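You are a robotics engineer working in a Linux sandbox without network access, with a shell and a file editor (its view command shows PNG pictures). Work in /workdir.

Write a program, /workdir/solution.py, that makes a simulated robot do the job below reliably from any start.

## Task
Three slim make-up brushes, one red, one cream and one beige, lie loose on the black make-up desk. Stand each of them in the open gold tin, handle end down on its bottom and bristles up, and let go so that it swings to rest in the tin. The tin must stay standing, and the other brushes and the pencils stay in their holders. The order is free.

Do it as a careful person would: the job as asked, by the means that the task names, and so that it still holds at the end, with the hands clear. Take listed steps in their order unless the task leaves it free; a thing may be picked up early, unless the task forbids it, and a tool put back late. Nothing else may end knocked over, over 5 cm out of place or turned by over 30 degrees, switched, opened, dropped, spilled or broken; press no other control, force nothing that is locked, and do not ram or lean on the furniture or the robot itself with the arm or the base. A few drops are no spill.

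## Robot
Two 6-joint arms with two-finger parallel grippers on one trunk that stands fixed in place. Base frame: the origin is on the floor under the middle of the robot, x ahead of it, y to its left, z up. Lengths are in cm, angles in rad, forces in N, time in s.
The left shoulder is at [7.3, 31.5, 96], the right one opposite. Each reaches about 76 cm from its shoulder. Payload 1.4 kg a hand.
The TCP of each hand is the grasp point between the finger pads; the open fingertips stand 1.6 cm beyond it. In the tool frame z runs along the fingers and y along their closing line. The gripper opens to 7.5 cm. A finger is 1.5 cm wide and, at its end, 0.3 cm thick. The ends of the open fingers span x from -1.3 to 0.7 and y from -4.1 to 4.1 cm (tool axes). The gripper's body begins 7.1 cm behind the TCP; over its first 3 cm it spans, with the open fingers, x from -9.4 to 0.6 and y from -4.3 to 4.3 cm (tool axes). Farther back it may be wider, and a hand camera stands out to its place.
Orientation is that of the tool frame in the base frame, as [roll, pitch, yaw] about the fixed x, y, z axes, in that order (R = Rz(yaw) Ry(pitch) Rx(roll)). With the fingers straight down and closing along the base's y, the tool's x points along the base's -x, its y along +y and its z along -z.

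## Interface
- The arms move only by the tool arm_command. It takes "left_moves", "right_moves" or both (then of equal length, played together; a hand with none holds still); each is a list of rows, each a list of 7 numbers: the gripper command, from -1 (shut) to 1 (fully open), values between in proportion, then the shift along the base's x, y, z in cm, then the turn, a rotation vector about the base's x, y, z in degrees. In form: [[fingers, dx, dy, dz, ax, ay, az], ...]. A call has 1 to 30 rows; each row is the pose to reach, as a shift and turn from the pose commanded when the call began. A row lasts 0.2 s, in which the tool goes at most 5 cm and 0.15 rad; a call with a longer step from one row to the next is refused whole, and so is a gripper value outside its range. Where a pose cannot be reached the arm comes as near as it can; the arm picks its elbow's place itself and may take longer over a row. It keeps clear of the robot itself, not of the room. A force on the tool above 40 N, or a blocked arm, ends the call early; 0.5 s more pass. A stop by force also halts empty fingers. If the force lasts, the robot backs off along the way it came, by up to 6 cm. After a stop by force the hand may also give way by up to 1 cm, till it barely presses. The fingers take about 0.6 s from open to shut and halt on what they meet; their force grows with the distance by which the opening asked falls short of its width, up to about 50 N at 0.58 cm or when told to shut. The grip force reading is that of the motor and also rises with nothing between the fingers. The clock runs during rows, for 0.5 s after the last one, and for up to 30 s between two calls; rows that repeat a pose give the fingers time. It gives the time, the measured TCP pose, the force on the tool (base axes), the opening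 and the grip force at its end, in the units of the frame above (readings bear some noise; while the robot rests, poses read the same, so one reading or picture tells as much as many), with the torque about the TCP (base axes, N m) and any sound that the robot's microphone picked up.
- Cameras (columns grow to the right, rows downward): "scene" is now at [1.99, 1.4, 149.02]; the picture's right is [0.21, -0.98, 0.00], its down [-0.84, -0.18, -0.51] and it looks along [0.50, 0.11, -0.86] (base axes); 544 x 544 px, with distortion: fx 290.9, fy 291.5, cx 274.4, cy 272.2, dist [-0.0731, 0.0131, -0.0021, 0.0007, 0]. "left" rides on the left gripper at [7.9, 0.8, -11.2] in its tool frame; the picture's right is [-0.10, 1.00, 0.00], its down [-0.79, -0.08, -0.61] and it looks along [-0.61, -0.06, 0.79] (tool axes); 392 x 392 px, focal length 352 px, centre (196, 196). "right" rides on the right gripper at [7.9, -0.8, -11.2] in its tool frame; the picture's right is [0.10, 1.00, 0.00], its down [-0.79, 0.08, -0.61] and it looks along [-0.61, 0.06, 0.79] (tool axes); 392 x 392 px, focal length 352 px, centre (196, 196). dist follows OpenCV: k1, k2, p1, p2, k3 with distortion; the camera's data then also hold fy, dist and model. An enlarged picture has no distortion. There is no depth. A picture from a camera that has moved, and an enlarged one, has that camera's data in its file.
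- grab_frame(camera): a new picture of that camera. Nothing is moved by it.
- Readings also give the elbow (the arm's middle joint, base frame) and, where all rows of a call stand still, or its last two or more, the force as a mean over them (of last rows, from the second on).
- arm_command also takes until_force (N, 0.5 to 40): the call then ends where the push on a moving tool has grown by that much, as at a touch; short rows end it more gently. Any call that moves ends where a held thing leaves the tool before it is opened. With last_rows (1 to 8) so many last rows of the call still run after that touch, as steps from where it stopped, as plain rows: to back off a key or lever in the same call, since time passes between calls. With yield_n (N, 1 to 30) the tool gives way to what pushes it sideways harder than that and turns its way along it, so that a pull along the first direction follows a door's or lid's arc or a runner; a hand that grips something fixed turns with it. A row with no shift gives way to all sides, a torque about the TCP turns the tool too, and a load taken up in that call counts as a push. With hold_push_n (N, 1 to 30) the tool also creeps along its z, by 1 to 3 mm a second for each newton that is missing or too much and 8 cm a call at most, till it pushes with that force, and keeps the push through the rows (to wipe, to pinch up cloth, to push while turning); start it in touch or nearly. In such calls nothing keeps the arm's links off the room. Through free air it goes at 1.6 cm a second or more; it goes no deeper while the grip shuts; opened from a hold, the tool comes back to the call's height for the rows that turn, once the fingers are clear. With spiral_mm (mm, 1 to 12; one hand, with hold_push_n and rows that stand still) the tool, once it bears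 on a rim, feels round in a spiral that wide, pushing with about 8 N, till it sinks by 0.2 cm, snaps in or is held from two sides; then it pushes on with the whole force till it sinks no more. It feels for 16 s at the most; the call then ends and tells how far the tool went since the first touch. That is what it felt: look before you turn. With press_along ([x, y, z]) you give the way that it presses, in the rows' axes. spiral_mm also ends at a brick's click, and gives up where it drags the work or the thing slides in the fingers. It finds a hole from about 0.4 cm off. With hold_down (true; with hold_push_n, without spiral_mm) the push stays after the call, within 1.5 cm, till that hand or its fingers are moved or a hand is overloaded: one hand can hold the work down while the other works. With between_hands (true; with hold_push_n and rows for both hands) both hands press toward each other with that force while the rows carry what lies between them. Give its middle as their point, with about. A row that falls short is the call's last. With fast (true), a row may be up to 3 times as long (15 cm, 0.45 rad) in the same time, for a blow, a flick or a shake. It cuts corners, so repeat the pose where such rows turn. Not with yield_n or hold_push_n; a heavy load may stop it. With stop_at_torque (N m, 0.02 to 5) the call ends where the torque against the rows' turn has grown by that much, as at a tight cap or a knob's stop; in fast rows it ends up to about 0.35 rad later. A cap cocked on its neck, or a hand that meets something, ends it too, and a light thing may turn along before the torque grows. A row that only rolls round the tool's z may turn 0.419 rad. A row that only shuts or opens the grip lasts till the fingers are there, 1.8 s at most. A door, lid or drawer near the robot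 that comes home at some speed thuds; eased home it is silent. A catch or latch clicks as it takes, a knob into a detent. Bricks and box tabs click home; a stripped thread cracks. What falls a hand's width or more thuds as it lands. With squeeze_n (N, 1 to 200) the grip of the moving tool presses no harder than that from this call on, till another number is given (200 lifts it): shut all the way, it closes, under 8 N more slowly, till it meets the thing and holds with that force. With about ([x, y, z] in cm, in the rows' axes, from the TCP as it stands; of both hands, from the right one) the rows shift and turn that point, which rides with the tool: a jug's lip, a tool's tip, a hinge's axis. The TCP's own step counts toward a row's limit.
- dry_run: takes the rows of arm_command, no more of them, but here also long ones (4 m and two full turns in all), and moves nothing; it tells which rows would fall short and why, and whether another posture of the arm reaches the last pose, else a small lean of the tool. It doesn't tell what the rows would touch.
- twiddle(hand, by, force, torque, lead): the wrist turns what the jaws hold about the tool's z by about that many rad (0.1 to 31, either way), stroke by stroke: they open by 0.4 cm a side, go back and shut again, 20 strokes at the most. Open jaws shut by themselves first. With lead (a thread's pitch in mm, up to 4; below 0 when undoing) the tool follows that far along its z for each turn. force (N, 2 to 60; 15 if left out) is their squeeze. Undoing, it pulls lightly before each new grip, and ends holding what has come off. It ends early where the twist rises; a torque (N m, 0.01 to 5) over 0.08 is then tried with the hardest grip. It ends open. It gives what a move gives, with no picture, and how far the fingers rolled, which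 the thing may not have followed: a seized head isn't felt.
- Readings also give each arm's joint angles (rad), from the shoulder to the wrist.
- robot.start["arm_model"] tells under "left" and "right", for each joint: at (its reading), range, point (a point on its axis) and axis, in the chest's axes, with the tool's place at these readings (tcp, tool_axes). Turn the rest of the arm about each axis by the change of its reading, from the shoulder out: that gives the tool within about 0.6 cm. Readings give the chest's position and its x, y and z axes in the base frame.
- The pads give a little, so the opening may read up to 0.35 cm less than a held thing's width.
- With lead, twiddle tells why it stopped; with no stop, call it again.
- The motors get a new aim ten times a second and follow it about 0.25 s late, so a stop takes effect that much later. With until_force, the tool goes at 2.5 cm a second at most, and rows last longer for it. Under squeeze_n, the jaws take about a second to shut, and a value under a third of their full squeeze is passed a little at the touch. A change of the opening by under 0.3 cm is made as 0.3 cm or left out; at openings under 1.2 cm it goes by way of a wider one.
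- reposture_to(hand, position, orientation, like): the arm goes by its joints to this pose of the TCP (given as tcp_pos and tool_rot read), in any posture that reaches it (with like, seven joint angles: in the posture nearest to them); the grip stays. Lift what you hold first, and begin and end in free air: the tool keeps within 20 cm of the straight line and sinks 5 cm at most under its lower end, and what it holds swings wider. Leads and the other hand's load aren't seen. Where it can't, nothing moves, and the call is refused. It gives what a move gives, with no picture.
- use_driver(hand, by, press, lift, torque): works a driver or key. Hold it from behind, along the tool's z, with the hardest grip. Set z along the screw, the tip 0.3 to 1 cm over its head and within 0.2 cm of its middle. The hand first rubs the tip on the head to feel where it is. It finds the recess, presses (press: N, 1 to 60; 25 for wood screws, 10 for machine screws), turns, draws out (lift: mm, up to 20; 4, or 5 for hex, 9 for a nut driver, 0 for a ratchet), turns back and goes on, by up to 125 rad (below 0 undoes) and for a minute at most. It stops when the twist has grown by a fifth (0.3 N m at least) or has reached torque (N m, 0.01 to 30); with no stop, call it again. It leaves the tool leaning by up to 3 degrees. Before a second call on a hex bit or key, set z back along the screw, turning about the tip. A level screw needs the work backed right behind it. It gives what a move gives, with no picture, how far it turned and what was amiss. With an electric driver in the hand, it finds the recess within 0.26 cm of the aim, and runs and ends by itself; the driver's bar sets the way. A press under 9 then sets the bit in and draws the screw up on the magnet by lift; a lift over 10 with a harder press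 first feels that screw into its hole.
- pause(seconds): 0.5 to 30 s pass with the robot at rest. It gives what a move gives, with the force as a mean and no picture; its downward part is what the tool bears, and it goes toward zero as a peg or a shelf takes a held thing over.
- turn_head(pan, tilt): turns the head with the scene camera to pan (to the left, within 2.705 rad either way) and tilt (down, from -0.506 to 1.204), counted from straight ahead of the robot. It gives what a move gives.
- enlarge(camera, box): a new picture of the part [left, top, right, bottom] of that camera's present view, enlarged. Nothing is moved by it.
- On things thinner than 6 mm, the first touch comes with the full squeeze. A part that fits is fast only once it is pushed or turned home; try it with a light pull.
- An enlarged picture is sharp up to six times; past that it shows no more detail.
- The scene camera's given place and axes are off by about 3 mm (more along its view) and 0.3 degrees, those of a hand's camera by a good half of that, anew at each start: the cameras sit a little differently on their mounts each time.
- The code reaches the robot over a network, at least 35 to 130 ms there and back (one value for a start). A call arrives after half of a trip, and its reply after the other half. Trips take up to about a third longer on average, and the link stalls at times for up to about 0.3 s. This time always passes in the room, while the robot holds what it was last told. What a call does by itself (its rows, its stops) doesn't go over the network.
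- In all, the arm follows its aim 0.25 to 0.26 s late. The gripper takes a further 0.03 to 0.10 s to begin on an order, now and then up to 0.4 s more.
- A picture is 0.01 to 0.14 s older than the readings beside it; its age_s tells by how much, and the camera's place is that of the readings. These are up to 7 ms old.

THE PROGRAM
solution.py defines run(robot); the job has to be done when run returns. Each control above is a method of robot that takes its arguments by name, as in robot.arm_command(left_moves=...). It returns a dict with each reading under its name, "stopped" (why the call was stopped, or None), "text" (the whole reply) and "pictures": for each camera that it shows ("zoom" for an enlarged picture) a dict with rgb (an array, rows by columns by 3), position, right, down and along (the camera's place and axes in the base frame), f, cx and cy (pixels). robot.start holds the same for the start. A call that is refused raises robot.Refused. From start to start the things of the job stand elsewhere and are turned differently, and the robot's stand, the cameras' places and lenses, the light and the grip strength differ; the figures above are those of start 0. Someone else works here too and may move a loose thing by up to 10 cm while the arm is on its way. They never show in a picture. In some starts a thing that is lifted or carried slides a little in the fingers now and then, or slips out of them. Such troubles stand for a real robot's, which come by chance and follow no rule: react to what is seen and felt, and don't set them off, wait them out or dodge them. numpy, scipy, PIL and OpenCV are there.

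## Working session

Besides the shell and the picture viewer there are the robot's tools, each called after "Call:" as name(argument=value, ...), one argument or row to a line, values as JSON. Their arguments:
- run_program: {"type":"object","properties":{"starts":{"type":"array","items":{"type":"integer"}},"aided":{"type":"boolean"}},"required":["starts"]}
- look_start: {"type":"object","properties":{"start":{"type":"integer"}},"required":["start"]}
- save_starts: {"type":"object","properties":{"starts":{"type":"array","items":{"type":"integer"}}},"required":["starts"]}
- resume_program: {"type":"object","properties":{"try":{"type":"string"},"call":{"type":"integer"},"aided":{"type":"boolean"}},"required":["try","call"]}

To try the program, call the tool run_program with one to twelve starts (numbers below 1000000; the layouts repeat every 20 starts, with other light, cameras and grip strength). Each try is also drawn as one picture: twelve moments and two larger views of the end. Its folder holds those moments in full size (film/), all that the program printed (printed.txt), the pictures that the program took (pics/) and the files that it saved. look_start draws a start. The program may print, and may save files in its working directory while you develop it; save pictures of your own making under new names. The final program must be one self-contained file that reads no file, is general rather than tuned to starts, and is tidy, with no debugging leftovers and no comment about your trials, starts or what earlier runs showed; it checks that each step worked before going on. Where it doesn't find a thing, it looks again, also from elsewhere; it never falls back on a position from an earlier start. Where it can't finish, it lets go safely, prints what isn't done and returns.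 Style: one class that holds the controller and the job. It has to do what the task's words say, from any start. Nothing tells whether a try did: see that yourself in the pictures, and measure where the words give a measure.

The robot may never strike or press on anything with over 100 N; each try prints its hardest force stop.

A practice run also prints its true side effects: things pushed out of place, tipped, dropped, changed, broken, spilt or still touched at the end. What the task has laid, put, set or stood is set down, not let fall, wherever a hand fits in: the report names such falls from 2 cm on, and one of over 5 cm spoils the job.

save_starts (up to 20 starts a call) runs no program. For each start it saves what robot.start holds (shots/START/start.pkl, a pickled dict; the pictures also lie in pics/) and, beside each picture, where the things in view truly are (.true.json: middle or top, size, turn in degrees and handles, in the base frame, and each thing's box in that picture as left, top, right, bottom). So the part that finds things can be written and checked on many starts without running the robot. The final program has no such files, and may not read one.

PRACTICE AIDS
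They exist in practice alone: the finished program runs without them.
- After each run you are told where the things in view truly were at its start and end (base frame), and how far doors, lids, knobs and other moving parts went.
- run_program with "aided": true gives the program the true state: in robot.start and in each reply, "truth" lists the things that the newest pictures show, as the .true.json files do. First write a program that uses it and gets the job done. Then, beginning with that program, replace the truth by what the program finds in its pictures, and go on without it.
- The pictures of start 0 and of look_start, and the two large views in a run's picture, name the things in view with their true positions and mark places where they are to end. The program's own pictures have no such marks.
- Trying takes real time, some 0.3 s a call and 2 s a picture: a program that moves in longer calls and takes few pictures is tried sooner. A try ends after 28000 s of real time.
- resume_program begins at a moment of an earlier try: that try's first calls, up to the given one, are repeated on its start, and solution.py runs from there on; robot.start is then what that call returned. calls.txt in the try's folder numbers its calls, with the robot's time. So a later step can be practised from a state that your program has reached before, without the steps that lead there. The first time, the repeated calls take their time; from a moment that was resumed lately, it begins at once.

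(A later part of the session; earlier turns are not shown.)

```bash
cd /workdir && sed -n 420,800p solution.py
```

```text
    for brush in brushes:
        tip = brush.neck - BRISTLES * brush.way
        gaps = np.minimum(gaps, segment_distance(points, brush.butt, tip))
    return gaps


def on_bare_desk(view, brush, brushes):
    """Whether the ground beside a bar, past any others, is mostly the dark, plain desk top."""
    offsets = np.arange(-48, 49) * MAP_STEP
    points, colours = strip(view, brush.neck, brush.way, cross(UP, brush.way),
                            np.arange(0, SHAFT, MAP_STEP), offsets)
    light = lightness(colours)
    bare = (edginess(colours) < 0.06) & (light < np.median(light[abs(offsets) < 0.25]) - 0.4)
    clear, sides = brush_gaps(points, brushes) > 1.7, []
    for outward in (np.s_[48::-1], np.s_[48:]):
        nearest = clear[outward] & (clear[outward].cumsum(0) * MAP_STEP < 1.7)
        sides.append(bare[outward][nearest].sum() / max(nearest.sum(), 1))
    return max(sides) > 0.6 and min(sides) > (0.25 if brush.sure and brush.two_tone else 0.75)


def map_clutter(view, tin, lying, lean):
    """Where the picture shows no bare desk, how tall things there may be, and the desk's front."""
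    points = grid(AREA_LOW, AREA_HIGH, MAP_STEP, DESK_Z)
    colours = sample(view, points)
    known = behind_tin(view.eye, points, tin, 1.3) | behind_sheaf(view.eye, points, tin, lean)
    known |= brush_gaps(points, lying) < 2.2
    light = np.log(colours.max(-1) + 12)
    busy = (edginess(colours) > 0.17) | (light > np.median(light) + 0.8)
    busy = cv2.morphologyEx((busy & ~known).astype(np.uint8), cv2.MORPH_CLOSE, disc(6.5))
    busy = cv2.morphologyEx(busy, cv2.MORPH_OPEN, disc(1.8))
    # The black side of a holder shows only as a dim patch below what it holds.
    dim = cv2.GaussianBlur(light, (0, 0), 3) < np.median(light) - 0.35
    dim &= norm(points - tin, axis=-1) > 2 * TIN_RADIUS
    above = [read_map(busy, along_sight(view.eye, points + z * UP, DESK_Z)) for z in (1, 3, 5)]
    busy |= np.any(above, 0) & dim
    busy = (cv2.dilate(busy, disc(0.8)) > 0) & ~known
    # What shows across the near side of the map lies below the desk's front edge.
    front = np.flatnonzero(busy[:len(busy) // 4].mean(1) > 0.35).max(initial=0)
    brink = front + round(2.5 / MAP_STEP)
    heights, standing = np.zeros(busy.shape, np.float32), busy.copy()
    busy[:brink], standing[:brink] = True, False
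    for height in np.arange(1.5, TALLEST + 0.1, 1.5):
        heights[standing] = height
        standing &= read_map(busy, along_sight(view.eye, points + height * UP, DESK_Z))
    return busy, heights, points[front, 0, 0]


# ---------------------------------------------------------------- arms
# A pose is a pair: the TCP's position, and the tool's axes as the columns of a matrix.

def make_arm(start, hand):
    model, chest = start["arm_model"][hand], np.array(start["chest position"])
    moving = [0, 1, 3, 4, 5, 6]
    points = np.array(model["point"])[moving] + chest
    axes = np.array([unit(model["axis"][i]) for i in moving])
    return SimpleNamespace(
        hand=hand, at=np.array(model["at"])[moving], limits=np.array(model["range"])[moving],
        points=points, axes=axes, tcp=np.array(model["tcp"]) + chest,
        tool=Rotation.from_matrix(np.array(model["tool_axes"]).T).as_matrix(),
        wrist=points[5] + axes[5] * ((points[4] - points[5]) @ axes[5]),
        aim=None, adrift=False, opening=FULL_OPENING, held_width=None)


def pose_of(arm, joints):
    position, tool = arm.tcp, arm.tool
    for point, axis, angle in zip(arm.points[::-1], arm.axes[::-1], (joints - arm.at)[::-1]):
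        turn = spin(axis, angle)
        position, tool = point + turn @ (position - point), turn @ tool
    return position, tool


def joints_for(arm, pose):
    """Joint angles for a pose, and how much farther the arm could stretch from there."""
    axes, points, hinge = arm.axes, arm.points, arm.axes[1]
    turn = pose[1] @ arm.tool.T
    wrist = pose[0] + turn @ (arm.wrist - arm.tcp)
    swivel = angle_about(axes[0], arm.wrist - points[0], wrist - points[0])
    back = spin(axes[0], -swivel)
    wrist, turn = points[0] + back @ (wrist - points[0]), back @ turn
    pitch = angle_about(hinge, axes[5], turn @ axes[5])
    pitched = spin(hinge, pitch)
    yaw = angle_about(axes[4], axes[5], pitched.T @ turn @ axes[5])
    roll = angle_about(axes[5], axes[4], spin(axes[4], -yaw) @ pitched.T @ turn @ axes[4])
    links = np.array([points[2] - points[1], points[3] - points[2],
                      wrist - pitched @ (arm.wrist - points[3]) - points[1]])
    upper, fore, span = links - np.outer(links @ hinge, hinge)
    bend = (span @ span - upper @ upper - fore @ fore) / (2 * norm(upper) * norm(fore))
    elbow = np.arccos(np.clip(bend, -1, 1)) - angle_about(hinge, upper, fore)
    shoulder = angle_about(hinge, upper + spin(hinge, elbow) @ fore, span)
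    joints = arm.at + [swivel, shoulder, elbow, pitch - shoulder - elbow, yaw, roll]
    return (joints + np.pi) % (2 * np.pi) - np.pi, norm(upper) + norm(fore) - norm(span)


def joint_room(arm, pose):
    """About how many cm the hand has left before a joint's limit or a stretched elbow."""
    joints, spare = joints_for(arm, pose)
    to_limit = min((joints - arm.limits[:, 0]).min(), (arm.limits[:, 1] - joints).min())
    return min(12 * to_limit, 0.7 * spare)


def tool_axes(x, z):
    return np.column_stack([x, cross(z, x), z])


def shifted(pose, shift):
    return pose[0] + shift, pose[1]


def straight(start, goal, count):
    """So many poses, evenly from one pose to another."""
    shares = np.linspace(0, 1, count)[:, None]
    turns = Rotation.from_rotvec(shares * turn_between(start[1], goal[1])).as_matrix()
    return list(zip(start[0] + shares * (goal[0] - start[0]), turns @ start[1]))


def carried(pose, points):
    """Where points that are given in the tool's frame lie at this pose."""
    return pose[0] + points @ pose[1].T


def hand_spheres(opening):
    """Rows of x, y, z and radius that cover the gripper and its camera, in the tool's frame."""
    spheres = [(-4.4, 0, -11.5, 3.2), (-4.4, 0, -16.6, 3.4), (-8.3, 0, -10, 1.6),
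               (8.5, 0, -12, 2.2), (3, 0, -12, 1)]
    for sign in (-1, 1):
        pad = sign * opening / 2
        spheres += [(-0.4, pad + sign * 0.1, 0.6, 0.5), (-1.4, sign * 1.9, -8.6, 2.0)]
        spheres += [(x, pad + sign * 0.6, -3, 0.7) for x in (-4.2, -2, 0.2)]
        for x in (-8.7, -5.7, -2.7, 0.3):
            spheres += [(x, pad + sign * 2, -6, 0.5), (x, sign * 3.9, -8.2, 0.5)]
    return np.array(spheres)


def brush_spheres(hold):
    centres = hold.butt - np.linspace(0, SHAFT + 1, 8)[:, None] * hold.way
    return np.column_stack([centres, np.full(len(centres), BRUSH_RADIUS)])


def make_hold(along, tilt, facing=1, roll=0):
    """A brush in the tool's frame, pinched that far from its butt.

    The fingers tilt toward the butt, which lies on the camera's side of the hand (facing 1) or
    on the other; on the desk, the hand is rolled about the brush. Angles are in degrees.
    """
    way = np.array([facing * np.cos(np.radians(tilt)), 0, np.sin(np.radians(tilt))])
    return SimpleNamespace(butt=PINCH + along * way, way=way, along=along, tilt=tilt,
                           facing=facing, roll=roll)


def lying_pose(hold, butt, way):
    """The pose at which the held brush lies on the desk with its butt here."""
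    cos, sin = np.cos(np.radians(hold.tilt)), np.sin(np.radians(hold.tilt))
    up = spin(way, np.radians(hold.roll)) @ UP
    axes = tool_axes(hold.facing * (cos * way + sin * up), sin * way - cos * up)
    return butt - axes @ hold.butt, axes


def standing_pose(hold, butt, ahead):
    """The pose at which it stands on its butt here, leaning a little away from the hand."""
    cos, sin = np.cos(np.radians(hold.tilt + LEAN)), np.sin(np.radians(hold.tilt + LEAN))
    axes = tool_axes(-cos * UP - sin * ahead, cos * ahead - sin * UP)
    return butt - axes @ hold.butt, axes


def lookout_pose(arm, point):
    """A pose high over the desk from which the hand's camera sees this point past the fingers."""
    foot = np.append(arm.points[0][:2], DESK_Z)
    ahead = level(point - foot)
    side = cross(UP, ahead)
    position = foot + min(norm(point - foot) - 14, 35) * ahead + (TALLEST + 8) * UP
    fingers = spin(side, 0.3) @ unit(point - position)
    return position, tool_axes(cross(side, fingers), fingers)


# ---------------------------------------------------------------- plans

def make_scene(view, tin, lying, lean, misses):
    """What is on the desk; lean is the way that the brushes in the tin lean, if it holds any."""
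    busy, heights, front = map_clutter(view, tin, lying, lean)
    lying = [brush for brush in lying if (brush.butt[0] + brush.neck[0]) / 2 > front + 1]
    cells = grid(AREA_LOW, AREA_HIGH, 1.0, DESK_Z)
    tops = read_map(ndimage.maximum_filter(heights, 5), cells)
    free = np.arange(TALLEST + 12) >= tops[..., None]
    # Tall things, such as brushes in a holder, may lean out over their footprint.
    free[..., 11:] = ndimage.minimum_filter(free[..., 11:], (7, 5, 1))
    free[norm(cells - tin, axis=-1) < TIN_RADIUS + 2.5] = True
    return SimpleNamespace(tin=tin, lying=lying, lean=lean, misses=misses, eye=view.eye,
                           bare=ndimage.distance_transform_edt(~busy) * MAP_STEP,
                           space=ndimage.distance_transform_edt(free))


def without(scene, brush):
    others = [other for other in scene.lying if other is not brush]
    return SimpleNamespace(**{**vars(scene), "lying": others})


def cylinder_distance(points, foot, radius, height):
    offset = points - foot
    return np.hypot(np.maximum(np.hypot(offset[..., 0], offset[..., 1]) - radius, 0),
                    np.maximum(abs(offset[..., 2] - height / 2) - height / 2, 0))


def clearance(scene, points):
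    """Distances of points from the things on the desk; a lying brush may be passed closely."""
    cells = points - np.append(AREA_LOW, DESK_Z)
    distances = [ndimage.map_coordinates(scene.space, cells.T, order=1, mode="nearest"),
                 cylinder_distance(points, scene.tin, TIN_RADIUS, TIN_HEIGHT),
                 2.5 * (brush_gaps(points, scene.lying) - BRUSH_RADIUS)]
    if scene.lean is not None:
        sheaf = scene.tin + 3 * scene.lean + TIN_HEIGHT * UP
        distances.append(cylinder_distance(points, sheaf, 5.0, SHAFT + BRISTLES - TIN_HEIGHT))
    return np.min(distances, 0)


def ease(arm, scene, poses, spheres):
    """Room left at the tightest of these poses, to things on the desk or to the arm's limits."""
    room = AMPLE
    for pose in poses:
        room = min(room, (clearance(scene, carried(pose, spheres[:, :3])) - spheres[:, 3]).min())
        if room < 0:
            break
        room = min(room, joint_room(arm, pose))
    return room


def bare_around(scene, points):
    """The least distance on the desk from these points to anything seen there but the tin."""
    return min(read_map(scene.bare, points).min(), brush_gaps(points, scene.lying).min())


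def plan_grasps(arms, scene, brush, holds, openings=OPENINGS):
    """Ways to pinch a lying brush, the roomiest first; awkward or failed ones rank lower."""
    grasps, alone = [], SimpleNamespace(**{**vars(scene), "lying": []})
    for arm, opening, hold in product(arms, openings, holds):
        pose = lying_pose(hold, brush.butt, brush.way)
        poses = [shifted(pose, height * UP) for height in (0, HOVER / 2, HOVER)]
        misses = sum(miss.arm is arm and norm(miss.pose[0] - pose[0]) < 2.5
                     and norm(miss.pose[1] - pose[1]) < 0.3 for miss in scene.misses)
        awkward = hold.roll or abs(hold.tilt) > 25 or hold.along < 5
        gap = brush_gaps(carried(pose, PINCH), scene.lying)
        if gap > 2.3:
            room = ease(arm, scene, poses, hand_spheres(opening))
        else:
            # As a last resort, a fingertip wedges in beside the next brush, which rolls aside.
            opening = SNUG_OPENING
            room = ease(arm, alone, poses, hand_spheres(opening)) * gap / 8
        grasps.append(SimpleNamespace(arm=arm, hold=hold, opening=opening, pose=pose,
                                      ease=room * (0.5 if awkward else 1) * 0.65 ** misses))
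    return sorted(grasps, key=lambda grasp: -round(min(grasp.ease, 2.4) / 0.3))


def upright_holds():
    """Holds by the ferrule, from which the wrist can swing a brush upright."""
    return [make_hold(along, tilt) for tilt, along in product((22, 17), (12.5, 11.5))]


def shifting_holds():
    """Holds for moving a brush about the desk, the middle and upright ones first."""
    choices = product((4, 6, 8, 10, 12.5), range(-30, 31, 10), (1, -1), (0, -15, 15))
    return sorted((make_hold(*choice) for choice in choices),
                  key=lambda hold: abs(hold.along - 8) + abs(hold.tilt) / 4 - hold.facing)


def bare_places(scene, brush):
    """Other places where the brush would lie free and in full view, the nearest first."""
    places = []
    middles = grid(AREA_LOW + 6, AREA_HIGH - 12, 2.5, DESK_Z + BRUSH_RADIUS).reshape(-1, 3)
    middles = middles[read_map(scene.bare, middles) > 4]
    for middle, way in product(middles, bearing(np.arange(0, 360, 22.5))):
        line = middle + np.linspace(-SHAFT / 2 - BRISTLES, SHAFT / 2, 10)[:, None] * way
        effort = norm(line[-1] - brush.butt) + norm(line[1] - brush.neck)
        if (effort > 6 and bare_around(scene, line) > 4 and clearance(scene, line).min() > 3
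                and not behind_tin(scene.eye, line, scene.tin, 3.0).any()
                and not behind_sheaf(scene.eye, line, scene.tin, scene.lean).any()):
            places.append(SimpleNamespace(butt=line[-1], middle=middle, way=way, effort=effort))
    return sorted(places, key=lambda place: place.effort)


def plan_shift(arms, scene, brush, least):
    """A grasp, and a pose at which to lay the brush so that the first arm can stand it.

    The other arm, if it reaches no such place, lays the brush nearer to the first one.
    """
    places, shoulder = bare_places(scene, brush), arms[0].points[0]
    handy = list(islice((place for place in places if plan_grasps(
        arms[:1], scene, place, upright_holds()[:1], OPENINGS[:1])[0].ease >= AMPLE), 120))
    nearer = sorted((place for place in places if norm(place.middle - shoulder)
                     < norm((brush.butt + brush.neck) / 2 - shoulder) - 5),
                    key=lambda place: norm(place.middle - shoulder) + 0.1 * place.effort)
    tried = Counter()
    for grasp in plan_grasps(arms, scene, brush, shifting_holds()):
        tried[grasp.arm.hand] += 1
        if grasp.ease < least or tried[grasp.arm.hand] > 12:
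            continue
        for place in handy if grasp.arm is arms[0] else handy + nearer:
            pose = lying_pose(grasp.hold, place.butt, place.way)
            poses = [pose, shifted(pose, HOVER * UP)]
            if ease(grasp.arm, scene, poses, hand_spheres(RELEASE_OPENING)) > max(least + 0.4, 1):
                return grasp, pose
    return None


def plan_heading(arm, scene, hold):
    """The level direction in which the hand points at the tin, or None if it is out of reach."""
    reach = level(scene.tin - arm.points[0])
    headings = [spin(UP, np.radians(angle)) @ reach for angle in sorted(range(-48, 49, 8), key=abs)]
    empty_tin = SimpleNamespace(**{**vars(scene), "lean": None})

    def room(ahead):
        poses = [standing_pose(hold, scene.tin + height * UP, ahead) for height in (0, OVER_RIM)]
        return min(ease(arm, empty_tin, poses, hand_spheres(RELEASE_OPENING)), 2.0)

    best = max(headings, key=room)
    return best if room(best) > -0.5 else None


def plan_spots(arm, scene, hold, ahead):
    """Spots of bare desk by the tin where the head can see an upright brush, the best first."""
    hand = hand_spheres(2 * BRUSH_RADIUS)
    spheres = np.vstack([hand, brush_spheres(hold)])

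    def merit(spot):
        pose = standing_pose(hold, spot, ahead)
        handle = carried(pose, hold.butt - np.linspace(-2, 7, 5)[:, None] * hold.way)
        in_sight = min((segment_distance(carried(pose, hand[:, :3]), point, scene.eye)
                        - hand[:, 3]).min() for point in handle)
        by_tin = sum(not behind_tin(scene.eye, handle, scene.tin, margin).any()
                     for margin in (1, 2, 3))
        backdrop = bare_around(scene, along_sight(scene.eye, handle, DESK_Z)) - 1
        room = ease(arm, scene, [pose, shifted(pose, OVER_RIM * UP)], spheres)
        berth = clearance(scene, handle).min() - 2
        return (min(2 * room, 2 * in_sight + 1, by_tin, backdrop, berth, 3) + 0.5 * room
                - 0.1 * norm(spot - scene.tin + 5 * ahead))

    spots = [scene.tin + distance * way
             for distance, way in product((9.5, 12, 15), bearing(np.arange(0, 360, 15)))
             if way @ ahead < 0.1]
    return sorted(spots, key=merit, reverse=True)


def plan_path(arm, scene, goal, hold):
    """Poses to the goal along a sweep of the joints, raised or drawn in as far as is needed."""
    spheres = hand_spheres(max(arm.opening, 2 * BRUSH_RADIUS))
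    ample = np.full(len(spheres), AMPLE)
    if hold:
        # The farther from the fingers, the less surely a held brush's place is known.
        brush = brush_spheres(hold)
        spheres = np.vstack([spheres, brush])
        ample = np.append(ample, AMPLE + 0.2 * norm(brush[:, :3] - PINCH, axis=1))
    first, last = joints_for(arm, arm.aim)[0], joints_for(arm, goal)[0]
    shares = np.linspace(0, 1, 41)
    sweep = [pose_of(arm, first + share * (last - first)) for share in shares]
    heights = np.array([pose[0][2] for pose in sweep])
    best, best_slack = None, -np.inf
    detours = product((0, 3, 6, 9, 12, 15, 19), (0, 4, 9, 15), (False, True))
    for lift, draw, square in sorted(detours, key=sum):
        if square:
            lifts = np.maximum(heights.min() + lift - heights, 0)
            offsets = np.outer(lifts, UP) + [-draw, 0, 0]
        else:
            offsets = np.outer(np.sin(np.pi * shares), [-draw, 0, lift])
        path = [shifted(pose, offset) for pose, offset in zip(sweep, offsets)]
        path = straight(sweep[0], path[0], 12) + path + straight(path[-1], sweep[-1], 12)
        points = np.array([carried(pose, spheres[:, :3]) for pose in path])
        gaps = clearance(scene, points.reshape(-1, 3)).reshape(len(path), -1)
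        gaps = np.minimum(gaps, points[..., 2] - DESK_Z - 1) - spheres[:, 3]
        gone = np.append(0, norm(np.diff(points, axis=0), axis=-1).mean(1).cumsum())[:, None]
        wanted = np.minimum(gaps[0] + 0.1 * gone, gaps[-1] + 0.1 * (gone[-1] - gone))
        slack = (gaps - np.minimum(wanted, ample)).min()
        if (slack > best_slack and gaps.min() > min(gaps[[0, -1]].min(), 0.5) - 0.4
                and all(joint_room(arm, pose) > 0 for pose in path[12:-12:2])):
            best, best_slack = path, slack
        if best_slack > -0.4:
            break
    return best


# ---------------------------------------------------------------- controller and job

class BrushTidier:
    """Drives the robot through the job. A step that did not work raises RuntimeError."""
```

```bash
cd /workdir && sed -n 800,1181p solution.py
```

```text
    """Drives the robot through the job. A step that did not work raises RuntimeError."""

    def __init__(self, robot):
        self.robot = robot
        self.readings = robot.start
        self.arms = [make_arm(robot.start, hand) for hand in ("left", "right")]
        for arm in self.arms:
            arm.aim = self.pose(arm)
        self.head = None
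        self.scene = None
        self.heading = bearing(0.0)
        self.pickup = None
        self.misses = []
        self.stood = 0

    # ---- moving

    def pose(self, arm):
        return (np.array(self.readings[arm.hand + "_tcp_pos"]),
                Rotation.from_euler("xyz", self.readings[arm.hand + "_tool_rot"]).as_matrix())

    def has_brush(self, arm):
        return 0.35 < self.readings[arm.hand + "_width"] < 1.35

    def check_grip(self, arm):
        if self.readings[arm.hand + "_width"] < arm.held_width - 0.07:
            raise RuntimeError("the brush is slipping from the fingertips")

    def follow(self, arm, path, stride=3.5):
        """Play a finely divided path, at most stride cm to a row."""
        stops = [arm.aim]
        for pose, later in zip(path, path[1:]):
            if (norm(later[0] - stops[-1][0]) > stride
                    or norm(turn_between(stops[-1][1], later[1])) > 0.13):
                stops.append(pose)
        stops.append(path[-1])
        fingers = 2 * arm.opening / FULL_OPENING - 1
        for first in range(1, len(stops), 30):
            part = stops[first:first + 30]
            rows = np.array([[fingers, *(position - arm.aim[0]),
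                              *np.degrees(turn_between(arm.aim[1], axes))]
                             for position, axes in part])
            self.readings = self.robot.arm_command(**{arm.hand + "_moves": rows.tolist()})
            arm.aim, stopped = part[-1], self.readings["stopped"]
            if stopped or "out of reach" in self.readings["text"]:
                arm.aim, arm.adrift = self.pose(arm), True
                if stopped or norm(arm.aim[0] - part[-1][0]) > 2:
                    raise RuntimeError(stopped or "the hand fell short of its goal")
            if arm.held_width and not self.has_brush(arm):
                raise RuntimeError("the brush slipped out of the fingers")

    def move(self, arm, goal, stride=3.5):
        self.follow(arm, straight(arm.aim, goal, 41)[1:], stride)

    def travel(self, arm, goal, hold=None):
        """Go to a pose, clear of the things on the desk."""
        path = plan_path(arm, self.scene, goal, hold)
        if path is None:
            raise RuntimeError("there is no clear path for the hand")
        self.follow(arm, path)

    def lower(self, arm, goal, point, step=0.5):
        """Go down to a pose by steps; True if this point of the tool is halted on the way.

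        Friction swamps the force readings, so a touch is told by the tool staying behind.
        """
        start = arm.aim[0]
        count = max(round(norm(goal[0] - start) / step), 1)
        height = carried(self.pose(arm), point)[2]
        for position in np.linspace(start, goal[0], count + 1)[1:]:
            self.move(arm, (position, goal[1]), stride=0.7 * step)
            before, height = height, carried(self.pose(arm), point)[2]
            if before - height < 0.4 * step and height - carried(arm.aim, point)[2] > 1.15:
                return True
        return False

    def set_fingers(self, arm, opening):
        arm.opening, arm.held_width = opening, None
        self.move(arm, arm.aim)

    def let_go(self, arm):
        self.set_fingers(arm, max(arm.opening, RELEASE_OPENING))
        retreats = [shifted(arm.aim, 1.5 * UP - back * arm.aim[1][:, 2]) for back in (7.5, 5, 2.5)]
        self.move(arm, max(retreats, key=lambda pose: min(joint_room(arm, pose), 1.2)), stride=2.0)

    def park(self, arm):
        goal = PARK[arm.hand], FINGERS_DOWN
        if self.scene is None:
            self.move(arm, goal)
        elif norm(arm.aim[0] - goal[0]) > 1:
            self.travel(arm, goal)
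        if arm.adrift:
            # Once a call is cut short, the pose that rows count from is only roughly known.
            self.readings = self.robot.reposture_to(
                hand=arm.hand, position=goal[0].tolist(),
                orientation=Rotation.from_matrix(goal[1]).as_euler("xyz").tolist(),
                like=self.readings[arm.hand + "_joint angles"])
            arm.aim, arm.adrift = goal, False

    # ---- looking

    def face(self, point):
        sight = point - np.array(self.robot.start["pictures"]["scene"]["position"])
        self.readings = self.robot.turn_head(
            pan=float(np.arctan2(sight[1], sight[0])),
            tilt=float(min(np.arctan2(-sight[2], norm(sight[:2])), 1.15)))
        self.head = make_view(self.robot.grab_frame(camera="scene")["pictures"]["scene"])

    def look(self, point, zoom):
        """An enlarged picture from the head, centred on this point."""
        size = len(self.head.rgb)
        half = size / zoom / 2
        centre = np.clip(project(self.head, point), half, size - half)
        box = np.concatenate([centre - half, centre + half]).tolist()
        return make_view(self.robot.enlarge(camera="scene", box=box)["pictures"]["zoom"])

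    def look_from_hand(self, arm):
        view = make_view(self.robot.grab_frame(camera=arm.hand)["pictures"][arm.hand])
        view.rgb = view.rgb[:HAND_VIEW_ROWS]
        return view

    def other_views(self, focus):
        """Further pictures: closer ones of all the desk, then one of this point from each hand."""
        for shares in product((0.28, 0.72), (0.22, 0.5, 0.78)):
            point = np.append(AREA_LOW + shares * (AREA_HIGH - AREA_LOW), DESK_Z)
            self.face(point)
            view = self.look(point, 3.8)
            self.face(AREA_MIDDLE)
            yield view
        for arm in self.arms:
            arm.opening = FULL_OPENING
            self.move(arm, lookout_pose(arm, focus))
            view = self.look_from_hand(arm)
            self.park(arm)
            yield view

    def look_at_tin(self, near):
        """The tin's place, or None, and the close picture that it is taken from."""
        view = self.look(near + 5 * UP, 4.5)
        return find_tin(view, near[:2] - 12, near[:2] + 12), view

    def tin_stayed(self):
        """Whether the tin is seen where it was; if it stands elsewhere, its place is noted."""
        before = self.scene.tin
        tin, _ = self.look_at_tin(before)
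        if tin is None:
            return False
        self.scene.tin = tin
        return norm(tin - before) < 0.7

    def seek_tin(self, overview):
        """Where the tin stands, and how many brushes are in it."""
        for view in chain([overview], self.other_views(AREA_MIDDLE)):
            near = find_tin(view)
            if near is not None:
                tin, close_up = self.look_at_tin(near)
                if tin is not None:
                    return tin, count_standing(close_up, tin)
        raise RuntimeError("no upright gold tin is to be seen")

    def survey(self):
        """With the arms out of the way, find the tin, what is in it and what still lies about."""
        for arm in self.arms:
            self.park(arm)
        overview = self.look(AREA_MIDDLE, 2.3)
        tin, standing = self.seek_tin(overview)
        # In the tin, one brush may hide another.
        self.stood = min(max(self.stood, standing), standing + 1)
        lean = self.heading if self.stood else None
        for view in chain([overview], self.other_views(tin + 4 * level(tin - overview.eye))):
            seen = find_tin(view, tin[:2] - 6, tin[:2] + 6)
            lying = find_brushes(view if seen is None else realigned(view, seen, tin), tin, lean)
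            self.scene = make_scene(overview, tin, lying, lean, self.misses)
            if self.scene.lying or standing >= BRUSHES:
                break
        self.stood = max(min(self.stood, BRUSHES - len(self.scene.lying)), 0)
        if not self.scene.lying and self.stood < BRUSHES:
            raise RuntimeError("no further brush is to be seen on the desk")

    def refind(self, arm, brush, slack):
        """The brush as the hand's camera sees it, which takes out the error of the arm."""
        shaft = trace_shaft(self.look_from_hand(arm), brush.neck, brush.butt, slack=slack + 0.5)
        if shaft is None:
            raise RuntimeError("the brush is not under the hand")
        neck, butt = shaft.ends
        way, length = unit(butt - neck), norm(brush.butt - brush.neck)
        lengthwise = min(np.array([neck - brush.neck, butt - brush.butt])[shaft.seen] @ way,
                         key=abs, default=0.0)
        butt = neck + ((brush.butt - neck) @ way + np.clip(lengthwise, -slack, slack)) * way
        if (segment_distance(butt - length / 2 * way, brush.neck, brush.butt) > slack
                or abs(lengthwise) > FERRULE + 0.8 * slack or way @ brush.way < 0.98):
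            raise RuntimeError("the brush does not lie where it was seen")
        return SimpleNamespace(butt=butt, neck=butt - length * way, way=way)

    def check_place(self, arm, brush):
        """Make sure that the brush lies between the fingers, whose shadow may hide its end."""
        shaft = trace_shaft(self.look_from_hand(arm), brush.neck, brush.butt)
        if shaft is None or brush_gaps(np.array(shaft.ends), [brush]).max() > 2.2:
            raise RuntimeError("the brush is no longer between the fingers")

    def look_at_grip(self, arm, hold):
        return grip_profile(self.look_from_hand(arm), self.pose(arm), hold)

    # ---- the steps of the job

    def pick(self, brush, grasp):
        arm, hold = grasp.arm, grasp.hold

        def above(height):
            return shifted(lying_pose(hold, brush.butt, brush.way), height * UP)

        self.scene = without(self.scene, brush)
        self.misses.append(grasp)
        arm.opening = grasp.opening
        self.travel(arm, above(HOVER))
        brush = self.refind(arm, brush, 2.5)
        self.move(arm, above(2.5))
        brush = self.refind(arm, brush, 1.0)
        self.move(arm, above(0.6), stride=1.0)
        if not self.lower(arm, above(-3.5), PINCH):
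            raise RuntimeError("the fingers did not meet the desk")
        self.check_place(arm, brush)
        # A hand that is not quite level rests on one fingertip: let it settle as they draw in.
        self.set_fingers(arm, SNUG_OPENING)
        self.move(arm, shifted(arm.aim, -0.5 * UP))
        self.set_fingers(arm, 0.0)
        if not self.has_brush(arm):
            raise RuntimeError("the fingers did not close on a brush")
        arm.held_width = self.readings[arm.hand + "_width"]
        self.pickup = hold, above(0)
        self.move(arm, above(4.5), stride=1.5)
        self.check_grip(arm)

    def lay(self, arm, hold, pose):
        self.travel(arm, shifted(pose, 4.5 * UP), hold)
        self.move(arm, shifted(pose, 1.0 * UP), stride=1.5)
        if not self.lower(arm, shifted(pose, -3.5 * UP), PINCH):
            raise RuntimeError("the brush did not meet the desk")
        self.let_go(arm)

    def gauge(self, arm, hold, ahead, spot):
        """Rest the upright brush on the desk, where the head sees exactly where its butt is.

        Gives how far the butt is from where the arm's readings put it (None if it is not seen),
        and how the brush sits between the fingers meanwhile.
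        """
        pose = standing_pose(hold, spot, ahead)
        self.travel(arm, shifted(pose, 6 * UP), hold)
        self.check_grip(arm)
        self.move(arm, shifted(pose, 3 * UP), stride=1.0)
        if not self.lower(arm, shifted(pose, -5 * UP), hold.butt):
            raise RuntimeError("the brush's butt did not meet the desk")
        butt, top = carried(self.pose(arm), hold.butt - np.outer([0, 7], hold.way))
        view, grip = self.look(butt + 3 * UP, 6), self.look_at_grip(arm, hold)
        self.move(arm, standing_pose(hold, butt + OVER_RIM * UP, ahead), stride=2.5)
        seen = find_butt(view, butt, top)
        return None if seen is None else seen - butt, grip

    def insert(self, arm, hold, ahead, error, grip, footing):
        """Lower the butt to the tin's floor; if that fails, draw the brush out again."""
        foot = footing[0] * ahead + footing[1] * cross(UP, ahead)

        def at(offset):
            return standing_pose(hold, self.scene.tin + offset - error, ahead)

        def on_course():
            slide = profile_shift(grip, self.look_at_grip(arm, hold))
            return self.tin_stayed() and abs(slide) < 0.16

        self.move(arm, at(0.4 * foot + OVER_RIM * UP), stride=2.0)
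        top, seated = arm.aim[0][2], False
        mouth = 0.4 * foot + (TIN_HEIGHT - 2.2) * UP
        try:
            if on_course() and not self.lower(arm, at(mouth), hold.butt, 0.8) and on_course():
                if not self.lower(arm, at(foot + 4 * UP), hold.butt, 0.8):
                    self.lower(arm, at(foot - 1.5 * UP), hold.butt, 0.6)
                self.tin_stayed()
                offset = carried(self.pose(arm), hold.butt) + error - self.scene.tin
                seated = offset[2] < TIN_FLOOR + 0.8 and norm(offset[:2]) < TIN_RADIUS
        finally:
            if self.has_brush(arm) and not seated:
                self.move(arm, shifted(arm.aim, (top - arm.aim[0][2]) * UP), stride=1.5)
        return seated

    def stand(self, arm, hold):
        """Stand the held brush in the tin and let go of it."""
        blind_spots, insertions = [], 0
        for _ in range(6):
            ahead = plan_heading(arm, self.scene, hold)
            if ahead is None:
                raise RuntimeError("the tin is out of reach")
            spot = next(spot for spot in plan_spots(arm, self.scene, hold, ahead)
                        if all(norm(spot - blind) > 4 for blind in blind_spots[-3:]))
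            error, grip = self.gauge(arm, hold, ahead, spot)
            if error is None:
                blind_spots.append(spot)
                self.tin_stayed()
            elif norm(error) > 5.5:
                raise RuntimeError("the brush has shifted too far in the fingers")
            elif not -2.0 < error @ ahead < 1.0:
                # The brush has pivoted between the fingers and would not lean as it should.
                hold = make_hold(hold.along, hold.tilt + np.degrees(error @ ahead / hold.along))
            elif self.insert(arm, hold, ahead, error, grip,
                             FOOTINGS[(self.stood + insertions // 2) % len(FOOTINGS)]):
                self.stood += 1
                self.heading = ahead
                self.let_go(arm)
                return
            else:
                insertions += 1
        raise RuntimeError("the brush did not get down to the tin's floor")

    def advance(self):
        """Stand one brush in the tin or, if none lies handily for that, lay one where it does."""
        if not self.stood:
            self.arms.sort(key=lambda arm: norm(arm.points[0] - self.scene.tin))
        lying = sorted(self.scene.lying, key=lambda brush: brush.neck[0])
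        for least in (1.6, 0.9, 0.2):
            for brush in lying:
                scene = without(self.scene, brush)
                grasp = plan_grasps(self.arms[:1], scene, brush, upright_holds())[0]
                if brush.sure and grasp.ease > least:
                    self.pick(brush, grasp)
                    self.stand(grasp.arm, grasp.hold)
                    return
            for brush in lying:
                shift = plan_shift(self.arms, without(self.scene, brush), brush, least)
                if shift:
                    grasp, pose = shift
                    self.pick(brush, grasp)
                    self.lay(grasp.arm, grasp.hold, pose)
                    return
        raise RuntimeError("no hand can get at the remaining brushes")

    def recover(self):
        """Lay a held brush back where it came from, and draw the hands away."""
        for arm in self.arms:
            if arm.held_width:
                self.readings = self.robot.pause(seconds=1.0)
            if arm.held_width and self.has_brush(arm):
                self.lay(arm, *self.pickup)
            elif norm(arm.aim[0] - PARK[arm.hand]) > 1:
                self.let_go(arm)

    def tidy(self):
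        self.face(AREA_MIDDLE)
        setbacks, unsettled = [], False
        for _ in range(ROUNDS):
            try:
                if unsettled:
                    self.recover()
                    unsettled = False
                self.survey()
                if self.stood == BRUSHES:
                    print("All three brushes stand in the tin.")
                    return
                self.advance()
                setbacks.clear()
                self.misses.clear()
            except (RuntimeError, self.robot.Refused) as setback:
                print(f"Setback: {setback}.")
                setbacks.append(setback)
                unsettled = True
                if len(setbacks) == PATIENCE:
                    break
        self.give_up()

    def give_up(self):
        with suppress(RuntimeError, self.robot.Refused):
            self.recover()
        for arm in self.arms:
            with suppress(RuntimeError, self.robot.Refused):
                if arm.held_width:
                    drop = DESK_Z - arm.aim[0][2]
                    self.lower(arm, shifted(arm.aim, drop * UP), PINCH)
                    self.let_go(arm)
                self.park(arm)
        print(f"Not done: only {self.stood} of {BRUSHES} brushes are known to stand in the tin.")


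def run(robot):
    BrushTidier(robot).tidy()
```

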